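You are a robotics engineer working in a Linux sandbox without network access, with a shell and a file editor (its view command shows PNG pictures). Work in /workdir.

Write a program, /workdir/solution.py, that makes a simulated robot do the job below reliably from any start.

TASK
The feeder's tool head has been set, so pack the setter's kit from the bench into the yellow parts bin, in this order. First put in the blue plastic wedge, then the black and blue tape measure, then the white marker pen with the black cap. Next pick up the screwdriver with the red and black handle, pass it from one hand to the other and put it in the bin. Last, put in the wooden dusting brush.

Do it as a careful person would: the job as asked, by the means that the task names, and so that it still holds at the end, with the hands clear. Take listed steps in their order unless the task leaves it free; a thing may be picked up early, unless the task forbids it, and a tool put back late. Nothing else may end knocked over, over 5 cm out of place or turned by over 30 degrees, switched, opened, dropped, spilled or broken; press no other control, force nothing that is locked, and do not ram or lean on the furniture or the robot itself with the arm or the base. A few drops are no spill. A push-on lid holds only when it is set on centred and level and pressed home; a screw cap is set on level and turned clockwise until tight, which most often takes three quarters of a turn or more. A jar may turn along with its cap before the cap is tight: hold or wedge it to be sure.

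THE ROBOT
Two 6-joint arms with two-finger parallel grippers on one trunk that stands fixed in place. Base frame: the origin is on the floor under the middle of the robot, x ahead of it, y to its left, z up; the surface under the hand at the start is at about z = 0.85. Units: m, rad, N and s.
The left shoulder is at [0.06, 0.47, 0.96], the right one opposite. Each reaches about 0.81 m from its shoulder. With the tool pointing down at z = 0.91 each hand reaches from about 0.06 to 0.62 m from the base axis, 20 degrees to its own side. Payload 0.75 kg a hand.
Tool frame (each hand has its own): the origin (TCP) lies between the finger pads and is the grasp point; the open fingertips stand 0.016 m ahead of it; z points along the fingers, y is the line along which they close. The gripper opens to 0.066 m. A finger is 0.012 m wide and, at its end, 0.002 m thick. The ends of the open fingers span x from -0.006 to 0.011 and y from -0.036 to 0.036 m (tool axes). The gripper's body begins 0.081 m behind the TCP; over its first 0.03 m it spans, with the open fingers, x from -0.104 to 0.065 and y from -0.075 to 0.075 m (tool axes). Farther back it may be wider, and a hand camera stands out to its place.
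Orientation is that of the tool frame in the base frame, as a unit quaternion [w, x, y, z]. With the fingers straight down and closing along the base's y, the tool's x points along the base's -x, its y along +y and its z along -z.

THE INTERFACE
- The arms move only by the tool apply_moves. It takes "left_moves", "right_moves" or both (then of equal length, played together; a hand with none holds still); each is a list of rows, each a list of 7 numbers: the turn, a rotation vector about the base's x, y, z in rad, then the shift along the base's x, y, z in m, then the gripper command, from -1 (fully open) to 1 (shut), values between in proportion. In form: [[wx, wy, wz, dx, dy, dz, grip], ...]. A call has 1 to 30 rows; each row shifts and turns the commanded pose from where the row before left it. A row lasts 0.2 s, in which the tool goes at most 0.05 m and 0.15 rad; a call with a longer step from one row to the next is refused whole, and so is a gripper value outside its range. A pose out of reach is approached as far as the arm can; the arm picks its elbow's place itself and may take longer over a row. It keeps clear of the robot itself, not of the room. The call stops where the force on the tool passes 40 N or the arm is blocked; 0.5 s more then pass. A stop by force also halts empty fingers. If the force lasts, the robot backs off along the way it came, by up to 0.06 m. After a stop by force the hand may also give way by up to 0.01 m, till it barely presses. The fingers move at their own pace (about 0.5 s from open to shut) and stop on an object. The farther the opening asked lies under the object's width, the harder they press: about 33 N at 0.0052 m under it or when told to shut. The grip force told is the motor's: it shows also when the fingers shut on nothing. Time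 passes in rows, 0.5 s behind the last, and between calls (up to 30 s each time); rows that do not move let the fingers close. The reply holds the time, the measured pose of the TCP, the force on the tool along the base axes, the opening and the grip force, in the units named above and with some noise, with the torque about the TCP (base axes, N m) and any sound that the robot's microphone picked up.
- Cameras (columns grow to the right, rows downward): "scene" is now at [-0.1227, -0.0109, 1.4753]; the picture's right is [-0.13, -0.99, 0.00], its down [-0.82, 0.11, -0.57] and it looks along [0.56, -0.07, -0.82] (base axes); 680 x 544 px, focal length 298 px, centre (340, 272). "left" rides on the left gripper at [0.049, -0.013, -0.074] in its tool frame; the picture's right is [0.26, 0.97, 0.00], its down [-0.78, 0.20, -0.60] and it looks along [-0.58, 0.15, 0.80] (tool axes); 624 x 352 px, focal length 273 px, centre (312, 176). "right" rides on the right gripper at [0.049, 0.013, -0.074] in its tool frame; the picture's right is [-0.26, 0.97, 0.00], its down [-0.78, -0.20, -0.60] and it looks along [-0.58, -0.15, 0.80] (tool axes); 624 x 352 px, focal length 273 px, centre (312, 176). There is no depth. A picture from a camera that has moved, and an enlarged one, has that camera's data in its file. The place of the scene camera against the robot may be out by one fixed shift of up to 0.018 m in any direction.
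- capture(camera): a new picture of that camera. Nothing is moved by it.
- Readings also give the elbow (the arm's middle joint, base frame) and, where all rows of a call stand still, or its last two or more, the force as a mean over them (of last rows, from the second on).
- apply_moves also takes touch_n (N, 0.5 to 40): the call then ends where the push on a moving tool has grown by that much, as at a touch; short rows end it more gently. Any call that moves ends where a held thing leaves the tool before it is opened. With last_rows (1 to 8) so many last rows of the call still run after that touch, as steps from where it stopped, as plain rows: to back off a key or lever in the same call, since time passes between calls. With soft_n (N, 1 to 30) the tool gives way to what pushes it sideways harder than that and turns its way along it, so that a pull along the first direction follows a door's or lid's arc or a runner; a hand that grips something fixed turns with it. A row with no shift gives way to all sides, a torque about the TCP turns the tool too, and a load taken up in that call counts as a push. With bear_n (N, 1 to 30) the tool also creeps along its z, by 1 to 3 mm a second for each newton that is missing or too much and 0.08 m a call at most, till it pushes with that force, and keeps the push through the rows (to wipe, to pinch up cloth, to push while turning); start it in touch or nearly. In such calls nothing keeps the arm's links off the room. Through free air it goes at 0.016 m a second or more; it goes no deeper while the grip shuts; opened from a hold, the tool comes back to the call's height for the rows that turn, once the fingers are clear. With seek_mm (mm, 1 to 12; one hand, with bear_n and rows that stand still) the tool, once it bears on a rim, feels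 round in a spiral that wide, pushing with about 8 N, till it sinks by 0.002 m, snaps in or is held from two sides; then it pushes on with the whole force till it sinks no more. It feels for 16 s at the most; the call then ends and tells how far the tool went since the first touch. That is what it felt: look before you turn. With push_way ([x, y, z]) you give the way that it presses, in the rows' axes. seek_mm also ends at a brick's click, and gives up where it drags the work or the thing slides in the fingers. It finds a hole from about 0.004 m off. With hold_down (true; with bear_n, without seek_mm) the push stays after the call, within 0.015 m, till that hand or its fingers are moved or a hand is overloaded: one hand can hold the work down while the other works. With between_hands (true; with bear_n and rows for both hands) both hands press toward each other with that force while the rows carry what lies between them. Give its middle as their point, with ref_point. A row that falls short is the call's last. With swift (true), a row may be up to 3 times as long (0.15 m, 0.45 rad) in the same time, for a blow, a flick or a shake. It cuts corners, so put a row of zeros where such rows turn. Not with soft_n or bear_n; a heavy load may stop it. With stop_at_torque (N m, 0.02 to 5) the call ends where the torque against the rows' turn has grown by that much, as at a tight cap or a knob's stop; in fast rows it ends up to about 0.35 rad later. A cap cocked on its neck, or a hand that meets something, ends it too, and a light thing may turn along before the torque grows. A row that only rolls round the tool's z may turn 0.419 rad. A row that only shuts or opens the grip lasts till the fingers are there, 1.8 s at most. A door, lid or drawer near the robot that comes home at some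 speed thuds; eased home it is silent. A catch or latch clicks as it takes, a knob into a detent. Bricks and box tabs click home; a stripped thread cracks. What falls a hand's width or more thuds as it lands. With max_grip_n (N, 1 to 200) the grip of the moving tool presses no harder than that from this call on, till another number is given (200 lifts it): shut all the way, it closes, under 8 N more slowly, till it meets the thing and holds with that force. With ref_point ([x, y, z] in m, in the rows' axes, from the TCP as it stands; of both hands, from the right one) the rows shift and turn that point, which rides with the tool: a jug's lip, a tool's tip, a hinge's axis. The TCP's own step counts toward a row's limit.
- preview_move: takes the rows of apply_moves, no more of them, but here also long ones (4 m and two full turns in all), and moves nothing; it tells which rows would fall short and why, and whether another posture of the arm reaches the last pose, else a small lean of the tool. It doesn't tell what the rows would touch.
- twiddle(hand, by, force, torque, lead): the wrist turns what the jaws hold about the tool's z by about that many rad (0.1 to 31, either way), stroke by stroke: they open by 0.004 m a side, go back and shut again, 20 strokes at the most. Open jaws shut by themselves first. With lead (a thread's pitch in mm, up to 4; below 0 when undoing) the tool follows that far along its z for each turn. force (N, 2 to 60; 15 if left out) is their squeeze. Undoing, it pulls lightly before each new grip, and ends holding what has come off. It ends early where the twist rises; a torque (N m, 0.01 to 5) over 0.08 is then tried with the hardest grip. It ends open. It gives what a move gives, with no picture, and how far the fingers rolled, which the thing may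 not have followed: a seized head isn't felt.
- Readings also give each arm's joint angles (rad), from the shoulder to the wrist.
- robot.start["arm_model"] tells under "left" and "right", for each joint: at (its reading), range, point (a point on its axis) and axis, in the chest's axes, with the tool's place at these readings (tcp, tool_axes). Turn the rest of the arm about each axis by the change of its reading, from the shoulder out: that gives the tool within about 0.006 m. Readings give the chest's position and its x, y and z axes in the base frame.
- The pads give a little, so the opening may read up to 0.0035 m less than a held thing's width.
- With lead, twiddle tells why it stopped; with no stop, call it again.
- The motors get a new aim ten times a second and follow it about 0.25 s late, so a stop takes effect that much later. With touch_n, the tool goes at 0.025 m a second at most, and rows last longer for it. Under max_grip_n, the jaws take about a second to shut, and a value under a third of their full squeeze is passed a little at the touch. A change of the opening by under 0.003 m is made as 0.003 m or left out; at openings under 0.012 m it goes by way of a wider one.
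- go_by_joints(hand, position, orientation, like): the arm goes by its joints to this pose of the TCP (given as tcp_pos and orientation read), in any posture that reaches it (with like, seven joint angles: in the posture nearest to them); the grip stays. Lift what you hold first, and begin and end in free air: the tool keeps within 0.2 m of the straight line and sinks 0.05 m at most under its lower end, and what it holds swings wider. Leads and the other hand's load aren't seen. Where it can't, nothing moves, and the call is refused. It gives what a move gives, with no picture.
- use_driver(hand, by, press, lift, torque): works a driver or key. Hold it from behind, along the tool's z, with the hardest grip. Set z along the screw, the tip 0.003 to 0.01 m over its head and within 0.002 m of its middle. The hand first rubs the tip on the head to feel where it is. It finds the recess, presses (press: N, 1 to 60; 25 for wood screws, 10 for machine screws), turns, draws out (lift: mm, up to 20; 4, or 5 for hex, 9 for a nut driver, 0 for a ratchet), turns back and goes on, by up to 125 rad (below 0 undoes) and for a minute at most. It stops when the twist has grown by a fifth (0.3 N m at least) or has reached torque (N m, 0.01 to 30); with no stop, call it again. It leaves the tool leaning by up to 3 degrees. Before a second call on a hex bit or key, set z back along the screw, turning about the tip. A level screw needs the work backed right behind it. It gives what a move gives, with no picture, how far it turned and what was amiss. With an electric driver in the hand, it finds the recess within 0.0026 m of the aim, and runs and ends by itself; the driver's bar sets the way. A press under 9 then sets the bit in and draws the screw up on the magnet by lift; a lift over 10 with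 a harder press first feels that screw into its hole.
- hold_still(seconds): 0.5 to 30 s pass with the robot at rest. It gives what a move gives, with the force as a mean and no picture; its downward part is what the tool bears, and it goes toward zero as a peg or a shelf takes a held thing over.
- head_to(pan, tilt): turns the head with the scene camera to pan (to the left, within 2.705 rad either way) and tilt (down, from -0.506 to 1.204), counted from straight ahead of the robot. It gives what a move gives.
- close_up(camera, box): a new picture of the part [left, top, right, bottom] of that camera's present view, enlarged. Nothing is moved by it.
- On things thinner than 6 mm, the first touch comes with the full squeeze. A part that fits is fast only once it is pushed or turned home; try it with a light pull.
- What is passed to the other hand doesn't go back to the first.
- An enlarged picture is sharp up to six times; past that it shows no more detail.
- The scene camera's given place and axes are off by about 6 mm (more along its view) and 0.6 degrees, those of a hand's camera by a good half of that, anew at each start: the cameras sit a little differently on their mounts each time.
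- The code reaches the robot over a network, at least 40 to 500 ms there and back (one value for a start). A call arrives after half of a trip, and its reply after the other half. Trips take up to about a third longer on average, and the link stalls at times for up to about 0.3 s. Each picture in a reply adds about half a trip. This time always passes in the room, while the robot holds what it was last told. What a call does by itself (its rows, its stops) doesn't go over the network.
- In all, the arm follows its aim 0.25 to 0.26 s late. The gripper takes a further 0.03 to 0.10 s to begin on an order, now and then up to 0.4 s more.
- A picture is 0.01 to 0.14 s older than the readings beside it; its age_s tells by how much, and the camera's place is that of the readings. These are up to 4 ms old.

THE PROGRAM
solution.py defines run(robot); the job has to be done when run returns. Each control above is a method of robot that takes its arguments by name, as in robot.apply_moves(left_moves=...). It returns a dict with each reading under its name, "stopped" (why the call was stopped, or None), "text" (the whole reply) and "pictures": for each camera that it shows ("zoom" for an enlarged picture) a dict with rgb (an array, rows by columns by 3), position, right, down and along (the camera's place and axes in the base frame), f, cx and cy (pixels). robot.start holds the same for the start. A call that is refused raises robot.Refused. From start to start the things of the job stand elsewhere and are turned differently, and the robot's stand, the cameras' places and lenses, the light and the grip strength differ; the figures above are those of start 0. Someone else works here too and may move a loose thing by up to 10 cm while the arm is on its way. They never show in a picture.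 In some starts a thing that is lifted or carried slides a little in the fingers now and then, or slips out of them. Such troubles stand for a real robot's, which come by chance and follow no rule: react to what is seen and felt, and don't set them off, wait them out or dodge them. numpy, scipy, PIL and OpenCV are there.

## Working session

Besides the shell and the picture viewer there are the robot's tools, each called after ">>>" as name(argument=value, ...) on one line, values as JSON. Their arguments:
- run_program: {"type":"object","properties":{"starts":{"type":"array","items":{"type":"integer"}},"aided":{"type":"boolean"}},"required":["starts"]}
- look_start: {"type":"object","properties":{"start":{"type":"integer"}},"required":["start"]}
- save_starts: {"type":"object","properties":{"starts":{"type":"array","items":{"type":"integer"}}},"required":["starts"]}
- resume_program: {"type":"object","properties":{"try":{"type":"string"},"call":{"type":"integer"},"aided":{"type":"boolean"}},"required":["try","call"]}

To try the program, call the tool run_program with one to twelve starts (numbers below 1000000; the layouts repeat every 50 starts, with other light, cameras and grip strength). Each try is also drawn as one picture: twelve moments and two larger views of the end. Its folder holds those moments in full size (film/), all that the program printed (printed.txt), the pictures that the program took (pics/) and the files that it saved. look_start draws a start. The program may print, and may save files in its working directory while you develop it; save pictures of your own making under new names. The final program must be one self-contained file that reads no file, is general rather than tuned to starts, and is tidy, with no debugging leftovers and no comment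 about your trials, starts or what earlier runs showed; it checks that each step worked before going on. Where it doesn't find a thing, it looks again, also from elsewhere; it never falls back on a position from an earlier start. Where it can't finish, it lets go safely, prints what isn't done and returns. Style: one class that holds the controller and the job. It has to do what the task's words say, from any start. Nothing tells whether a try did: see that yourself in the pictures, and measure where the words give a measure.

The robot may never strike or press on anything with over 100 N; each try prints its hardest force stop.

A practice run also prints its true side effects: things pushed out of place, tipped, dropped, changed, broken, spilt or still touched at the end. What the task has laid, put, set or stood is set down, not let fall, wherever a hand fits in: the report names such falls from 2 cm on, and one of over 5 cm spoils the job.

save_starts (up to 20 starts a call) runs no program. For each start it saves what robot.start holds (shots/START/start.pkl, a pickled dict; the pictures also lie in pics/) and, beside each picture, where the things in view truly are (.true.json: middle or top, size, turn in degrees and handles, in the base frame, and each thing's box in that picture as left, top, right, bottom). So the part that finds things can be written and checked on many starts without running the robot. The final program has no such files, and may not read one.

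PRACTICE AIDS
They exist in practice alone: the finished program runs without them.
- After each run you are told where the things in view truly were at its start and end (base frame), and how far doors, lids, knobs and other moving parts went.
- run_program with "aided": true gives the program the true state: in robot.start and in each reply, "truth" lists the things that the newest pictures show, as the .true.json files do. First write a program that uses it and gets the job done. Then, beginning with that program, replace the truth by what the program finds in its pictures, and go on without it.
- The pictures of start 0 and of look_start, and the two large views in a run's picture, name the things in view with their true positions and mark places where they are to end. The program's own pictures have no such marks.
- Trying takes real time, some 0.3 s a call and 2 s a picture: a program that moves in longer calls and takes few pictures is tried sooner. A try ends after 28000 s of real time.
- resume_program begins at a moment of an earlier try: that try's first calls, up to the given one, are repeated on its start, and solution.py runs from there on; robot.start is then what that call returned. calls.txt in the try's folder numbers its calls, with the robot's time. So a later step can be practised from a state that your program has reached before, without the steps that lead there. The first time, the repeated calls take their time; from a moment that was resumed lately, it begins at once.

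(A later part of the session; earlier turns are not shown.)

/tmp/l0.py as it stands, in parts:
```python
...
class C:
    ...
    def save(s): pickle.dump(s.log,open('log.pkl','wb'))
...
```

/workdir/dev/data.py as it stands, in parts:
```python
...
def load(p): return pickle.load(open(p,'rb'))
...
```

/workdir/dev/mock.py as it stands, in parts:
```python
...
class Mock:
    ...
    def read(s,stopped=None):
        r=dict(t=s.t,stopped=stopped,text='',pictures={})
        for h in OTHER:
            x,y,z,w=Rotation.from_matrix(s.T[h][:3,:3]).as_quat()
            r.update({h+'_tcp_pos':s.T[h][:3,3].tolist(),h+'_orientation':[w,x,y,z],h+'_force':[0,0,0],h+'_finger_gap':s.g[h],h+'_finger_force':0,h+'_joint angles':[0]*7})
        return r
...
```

```bash
cd /workdir; cat > dev/t_final3.py <<'EOF'
import glob,json,sys,cv2,numpy as np
def tile(f,txt,w=300):
    im=cv2.imread(f[:-4]+'png'); im=cv2.resize(im,(w,round(w*.58)),interpolation=cv2.INTER_AREA); im=(255*(im/255.)**.75).astype(np.uint8); cv2.putText(im,txt,(3,13),0,.45,(0,255,255),1); return im
P,E,S=[],[],[]
for d in sorted(glob.glob('runs/054_*')):
    F=sorted(glob.glob(d+'/pics/*.json')); J=[json.load(open(f)) for f in F]; src=[f.split('_')[-1][:-5] for f in F]
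    nm=lambda i:d[-3:]+' '+F[i].split('/')[-1][:-5]
    H=[i for i in range(3,len(F)) if src[i] in('left','right')]
    ps=[b for a,b in zip(H,H[1:]) if b==a+1 and src[a]!=src[b] and np.linalg.norm(np.subtract(J[a]['position'],J[b]['position']))<0.3]
    sv=[i for i in range(6,len(F)-1) if src[i]==src[i+1]=='zoom' and J[i]['f']<700 and J[i+1]['f']<700]
    print(d[-3:],'printed',len(open(d+'/printed.txt').read()),'pass',[nm(i)[4:] for i in ps],'surveys',[nm(i)[4:7] for i in sv])
    P.append(tile(F[ps[-1]],nm(ps[-1])) if ps else np.zeros((174,300,3),np.uint8))
    if d[-3:] in('400','409','413','414','424'): E.append([tile(F[i],nm(i),600) for i in H[-2:]])
    for i in sv: S.append([tile(F[k],nm(k),200) for k in (i-1,i,i+1)])
cv2.imwrite('tmp/a.png',np.vstack([np.hstack(P[k:k+4]) for k in range(0,12,4)]))
cv2.imwrite('tmp/b.png',cv2.resize(np.vstack([np.hstack(r) for r in E]),None,fx=.8,fy=.8,interpolation=cv2.INTER_AREA))
S+= [[S[0][0]*0]*3]*(len(S)%2)
cv2.imwrite('tmp/c.png',np.vstack([np.hstack(S[k]+S[k+1]) for k in range(0,len(S),2)]))
EOF
python3 dev/t_final3.py; cmp solution.py dev/solution_final1.py && cmp solution.py runs/054_start400/solution.py && echo same
```

```text
400 printed 0 pass ['241_left'] surveys []
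402 printed 0 pass ['332_left'] surveys []
409 printed 0 pass ['340_left'] surveys ['052']
411 printed 0 pass ['245_left'] surveys ['326']
413 printed 0 pass ['344_left'] surveys ['046', '460']
414 printed 0 pass ['064_right', '315_left'] surveys []
417 printed 0 pass ['254_left'] surveys []
420 printed 0 pass ['389_left'] surveys []
424 printed 0 pass ['064_right', '428_left'] surveys ['096', '283']
432 printed 0 pass ['072_right', '360_left', '382_left', '407_left'] surveys []
435 printed 0 pass ['303_left'] surveys []
447 printed 0 pass ['245_left'] surveys []
same
```

View /workdir/tmp/a.png

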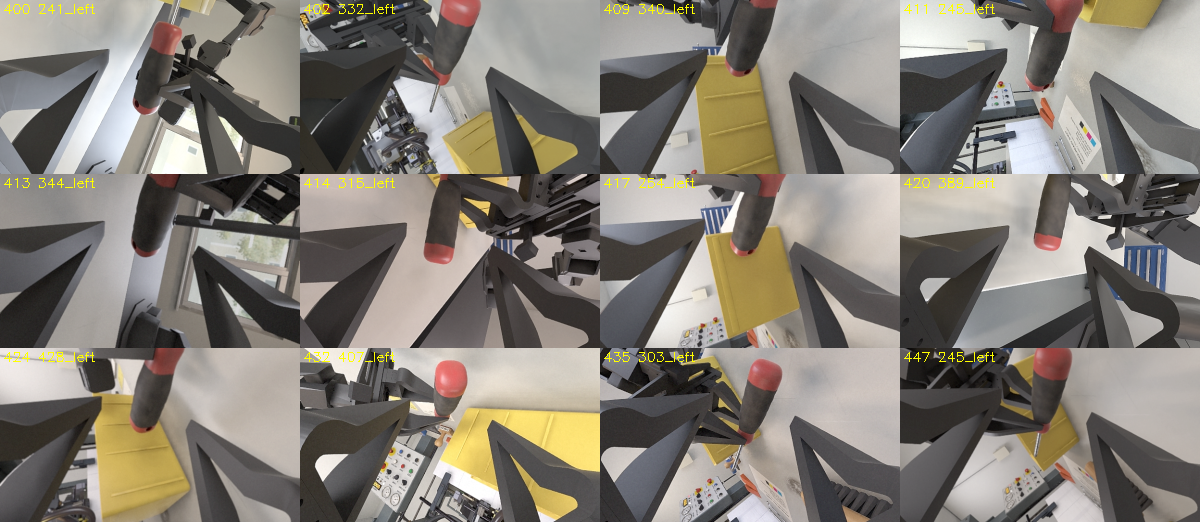

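View /workdir/tmp/b.png

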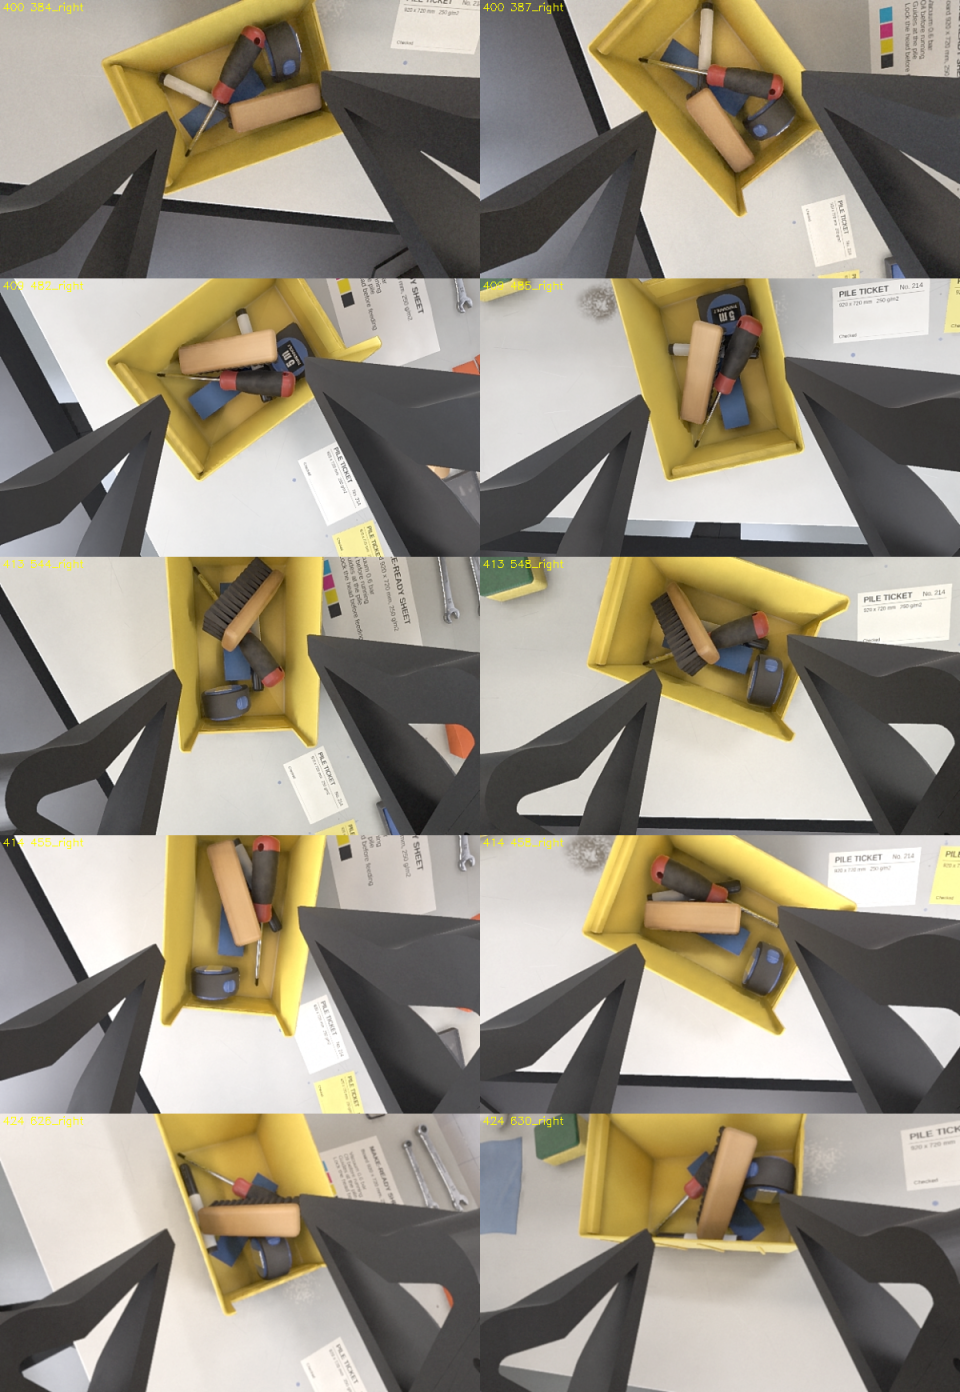

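View /workdir/tmp/c.png

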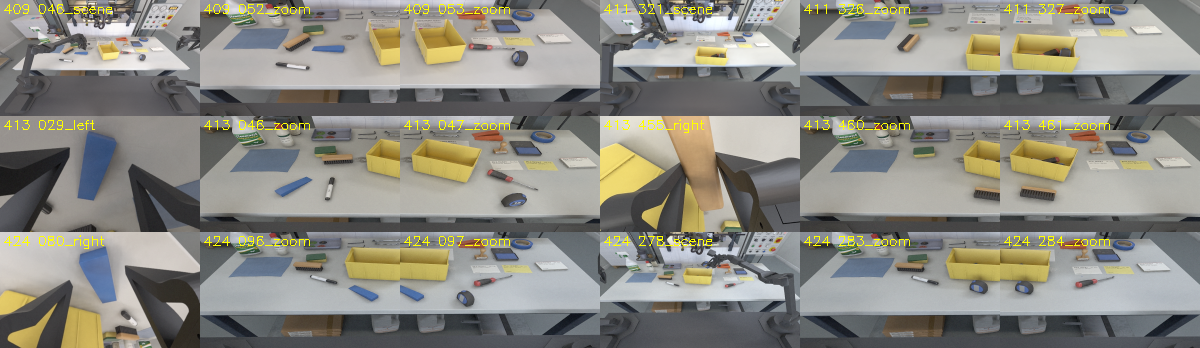

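```bash
cd /workdir; cmp solution.py dev/solution_final1.py && echo same; wc -l solution.py; python3 -m py_compile solution.py && echo compiles; grep -nE "open\(|pickle|truth|imwrite|\.save\(" solution.py | head; ls; ls -d */*054* 2>/dev/null | head -20
```

```text
same
1745 solution.py
compiles
__pycache__
dev
pics
runs
shots
solution.py
start0
tmp
runs/054_start400
runs/054_start402
runs/054_start409
runs/054_start411
runs/054_start413
runs/054_start414
runs/054_start417
runs/054_start420
runs/054_start424
runs/054_start432
runs/054_start435
runs/054_start447
```

```bash
cd /workdir; for s in 424 447; do echo == $s; ls runs/054_start$s; ls runs/054_start$s/film; ls runs/054_start$s/pics | grep png | tr '\n' ' '; echo; cat runs/054_start$s/printed.txt; head -30 runs/054_start$s/calls.txt | cut -c1-160; done
```

```text
== 424
calls.txt
film
film.png
pics
printed.txt
solution.py
00_0s.png
01_56s.png
02_96s.png
03_125s.png
04_181s.png
05_252s.png
06_347s.png
07_462s.png
08_645s.png
09_756s.png
10_850s.png
11_957s.png
000_left.png 000_right.png 000_scene.png 007_scene.png 008_zoom.png 009_zoom.png 014_left.png 018_left.png 022_left.png 026_zoom.png 027_left.png 029_left.png 042_left.png 043_scene.png 046_left.png 064_right.png 069_right.png 073_right.png 077_zoom.png 078_right.png 080_right.png 096_zoom.png 097_zoom.png 103_zoom.png 104_left.png 106_left.png 121_left.png 126_left.png 128_zoom.png 146_left.png 147_zoom.png 151_left.png 152_scene.png 159_left.png 177_zoom.png 178_right.png 180_right.png 192_right.png 194_right.png 195_zoom.png 217_right.png 218_zoom.png 227_right.png 231_right.png 233_zoom.png 237_zoom.png 238_right.png 240_right.png 252_right.png 255_right.png 256_zoom.png 272_right.png 273_zoom.png 277_right.png 278_scene.png 283_zoom.png 284_zoom.png 288_zoom.png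 289_right.png 291_right.png 305_right.png 307_right.png 308_zoom.png 325_right.png 326_zoom.png 336_right.png 339_right.png 341_zoom.png 346_zoom.png 347_left.png 349_left.png 361_left.png 364_left.png 365_zoom.png 383_left.png 384_zoom.png 395_left.png 398_left.png 400_zoom.png 404_zoom.png 405_right.png 407_right.png 419_right.png 423_zoom.png 424_right.png 428_left.png 442_left.png 444_left.png 445_zoom.png 468_left.png 469_zoom.png 479_left.png 482_left.png 484_zoom.png 487_zoom.png 488_left.png 490_left.png 503_left.png 504_scene.png 507_left.png 523_zoom.png 524_right.png 526_right.png 538_right.png 540_right.png 541_zoom.png 557_right.png 558_zoom.png 561_right.png 562_scene.png 564_right.png 577_zoom.png 578_right.png 580_right.png 594_right.png 597_right.png 598_zoom.png 616_right.png 617_zoom.png 626_right.png 630_right.png 632_zoom.png 
1 0.9 s go_by_joints
2 3.9 s apply_moves
3 5.0 s go_by_joints
4 8.4 s apply_moves
5 9.7 s head_to
6 10.0 s capture
7 11.8 s close_up
8 22.0 s close_up
9 32.7 s apply_moves
10 37.0 s apply_moves
11 37.2 s capture
12 44.4 s apply_moves
13 48.2 s apply_moves
14 48.4 s capture
15 55.5 s apply_moves
16 57.8 s apply_moves
17 58.1 s capture
18 59.7 s apply_moves
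19 63.9 s apply_moves
20 64.2 s close_up
21 64.7 s capture
22 66.5 s apply_moves
23 66.8 s capture
24 68.4 s apply_moves
25 69.4 s apply_moves
26 70.4 s apply_moves
27 71.3 s apply_moves
28 72.3 s apply_moves
29 73.3 s apply_moves
30 74.3 s apply_moves
== 447
calls.txt
film
film.png
pics
printed.txt
solution.py
00_0s.png
01_34s.png
02_75s.png
03_105s.png
04_135s.png
05_178s.png
06_210s.png
07_264s.png
08_330s.png
09_405s.png
10_503s.png
11_607s.png
000_left.png 000_right.png 000_scene.png 007_scene.png 008_zoom.png 009_zoom.png 014_left.png 018_left.png 022_left.png 026_zoom.png 027_left.png 033_right.png 037_right.png 041_right.png 045_zoom.png 046_right.png 048_right.png 066_right.png 069_right.png 070_zoom.png 086_right.png 087_zoom.png 097_right.png 101_right.png 103_zoom.png 107_zoom.png 108_right.png 110_right.png 123_right.png 126_right.png 127_zoom.png 144_right.png 145_zoom.png 154_right.png 158_right.png 160_zoom.png 164_zoom.png 165_left.png 167_left.png 179_left.png 181_left.png 182_zoom.png 199_left.png 200_zoom.png 210_left.png 214_left.png 217_zoom.png 221_zoom.png 222_right.png 224_right.png 236_right.png 240_zoom.png 241_right.png 245_left.png 260_left.png 261_scene.png 263_left.png 277_zoom.png 278_left.png 280_left.png 292_left.png 294_left.png 295_zoom.png 312_left.png 313_zoom.png 323_left.png 326_left.png 329_zoom.png 333_zoom.png 334_left.png 336_left.png 347_left.png 348_scene.png 351_left.png 370_zoom.png 371_right.png 373_right.png 384_right.png 387_right.png 388_zoom.png 407_right.png 408_zoom.png 416_right.png 420_right.png 422_zoom.png 
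1 0.9 s go_by_joints
2 3.8 s apply_moves
3 4.7 s go_by_joints
4 8.0 s apply_moves
5 9.2 s head_to
6 9.3 s capture
7 11.0 s close_up
8 20.9 s close_up
9 34.2 s apply_moves
10 38.1 s apply_moves
11 38.2 s capture
12 45.8 s apply_moves
13 49.2 s apply_moves
14 49.4 s capture
15 56.4 s apply_moves
16 58.0 s apply_moves
17 58.2 s capture
18 59.7 s apply_moves
19 65.4 s apply_moves
20 65.6 s close_up
21 66.4 s capture
22 75.2 s apply_moves
23 76.5 s apply_moves
24 80.4 s apply_moves
25 80.5 s capture
26 87.4 s apply_moves
27 90.9 s apply_moves
28 91.0 s capture
29 97.9 s apply_moves
30 99.8 s apply_moves
```

```bash
cd /workdir; python3 - <<'E'
from PIL import Image, ImageDraw
import glob,os
for s in (424,447):
    fs=sorted(glob.glob(f'runs/054_start{s}/film/*.png'))
    ims=[Image.open(f).convert('RGB') for f in fs]
    print(ims[0].size)
    w,h=ims[0].size
    k=480/w
    W,H=int(w*k),int(h*k)
    M=Image.new('RGB',(W*4,H*3))
    for i,(f,im) in enumerate(zip(fs,ims)):
        im=im.resize((W,H))
        ImageDraw.Draw(im).text((4,4),os.path.basename(f),fill=(255,0,0))
        M.paste(im,((i%4)*W,(i//4)*H))
    M.save(f'tmp/film_{s}.png')
E
```

```text
(640, 400)
(640, 400)
```

View /workdir/tmp/film_424.png

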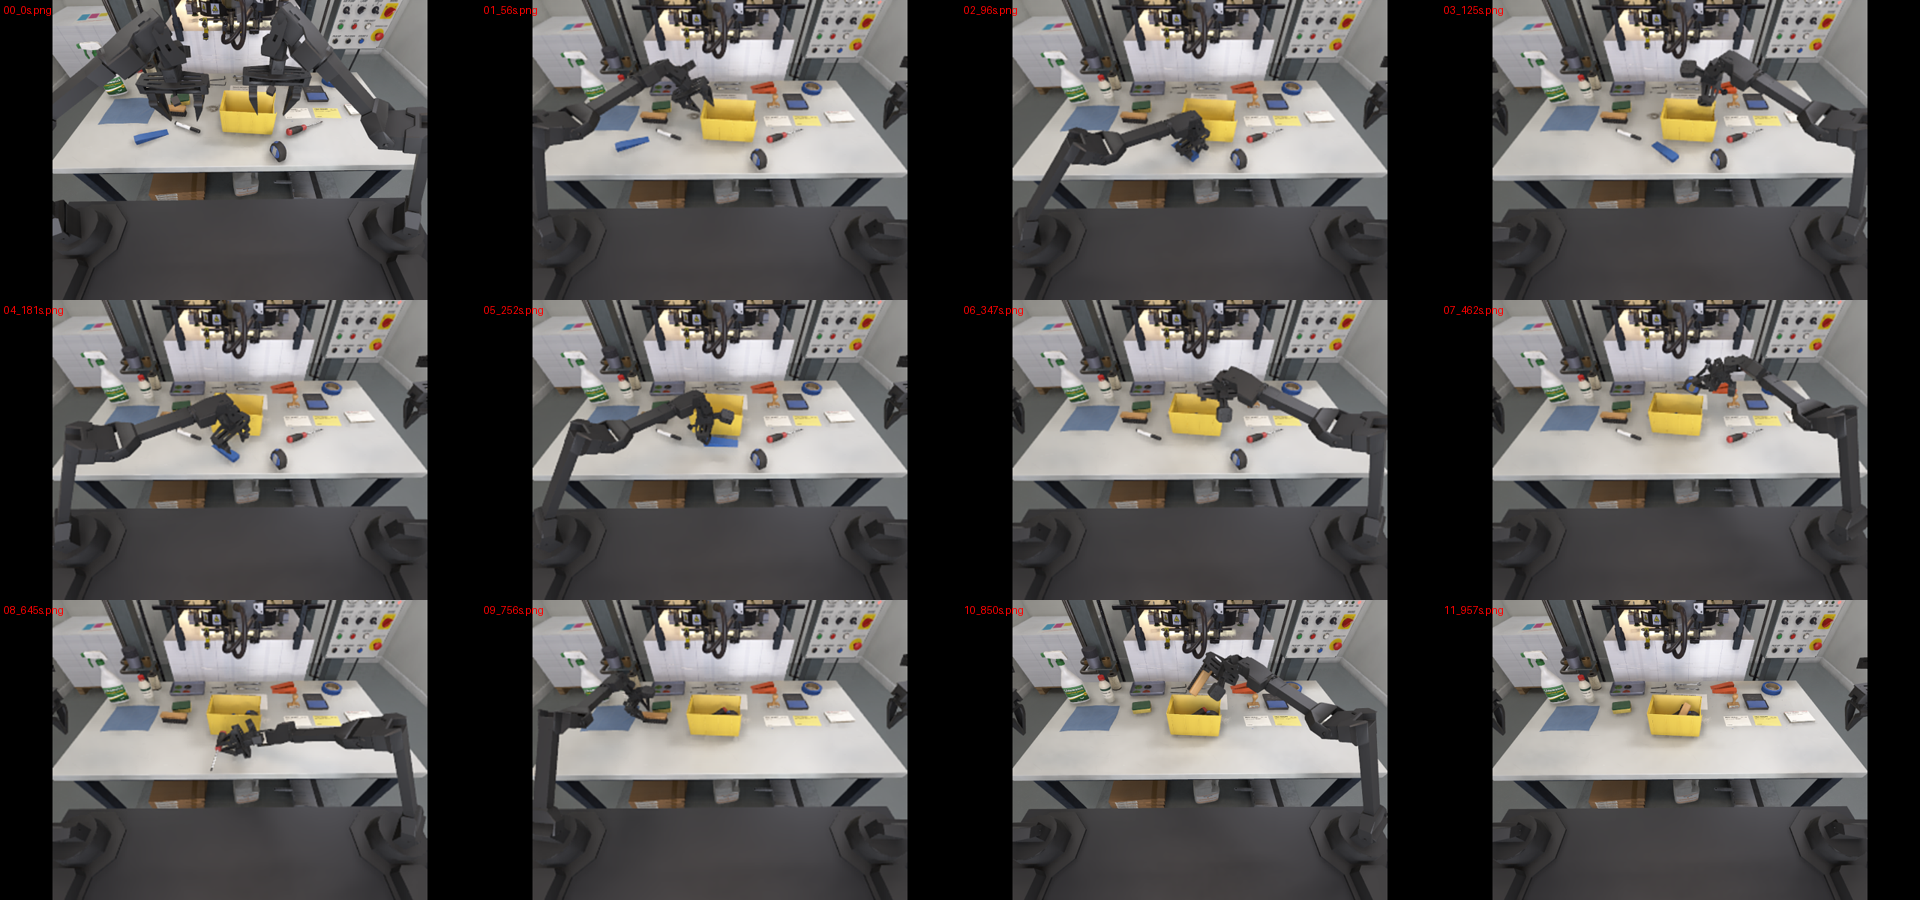

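View /workdir/tmp/film_447.png

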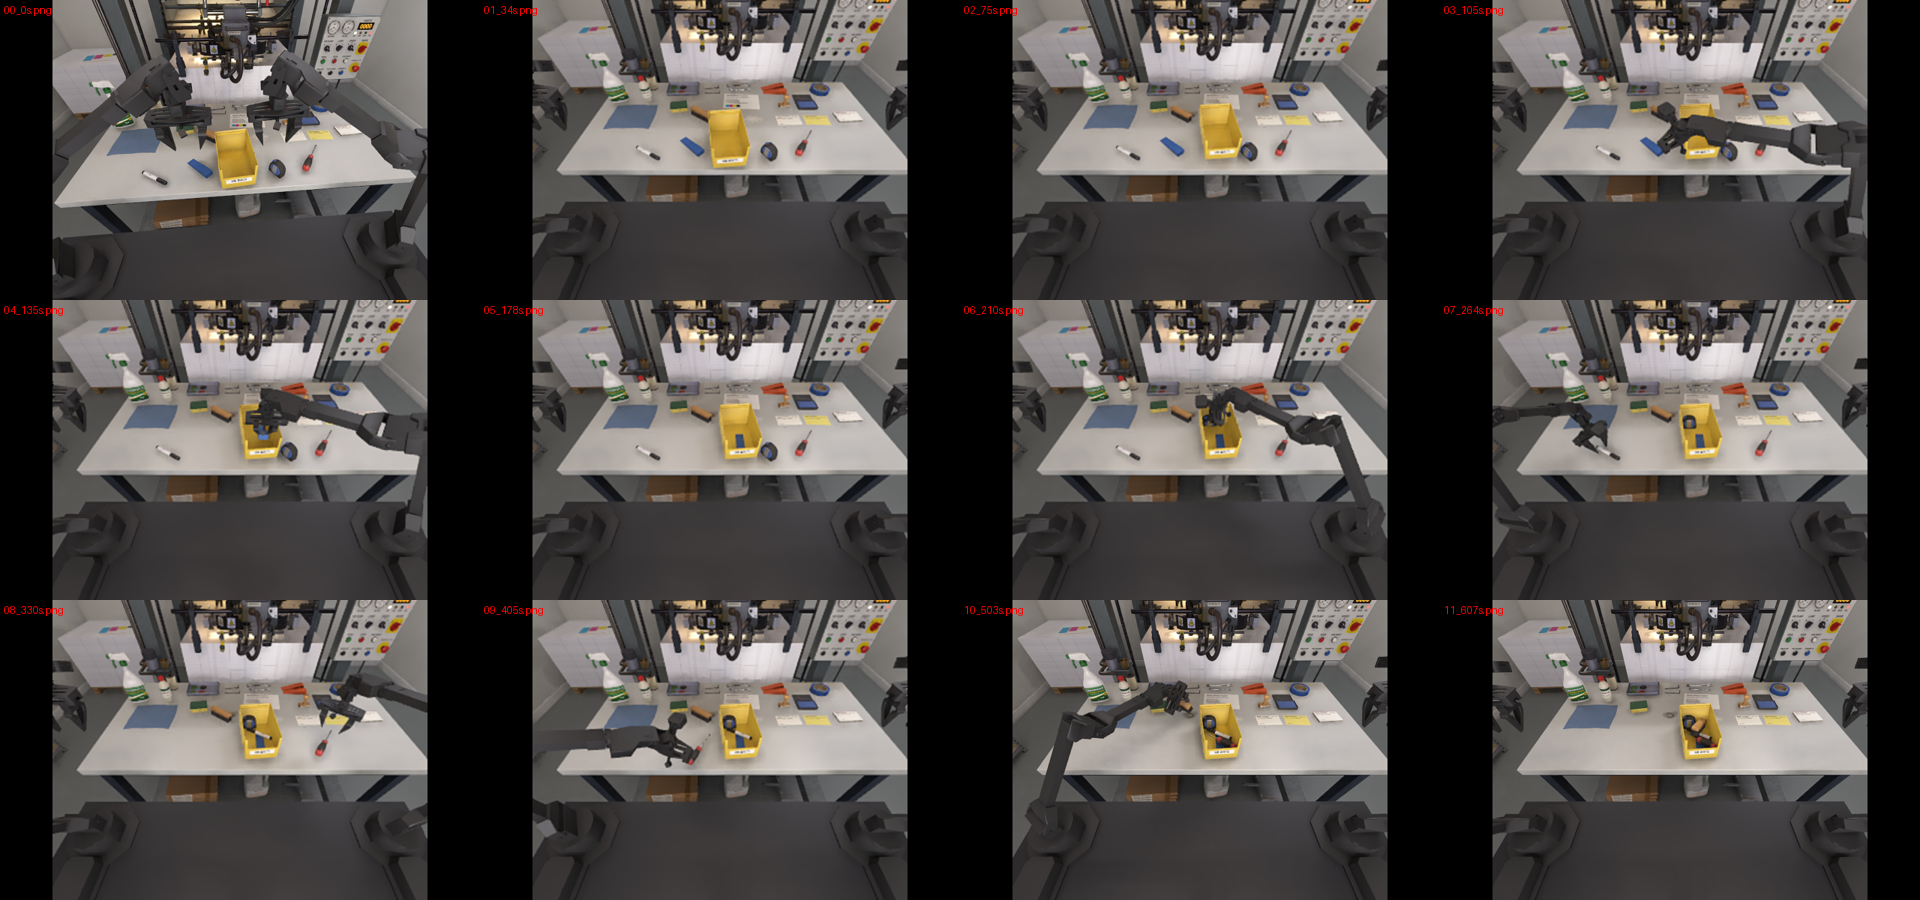

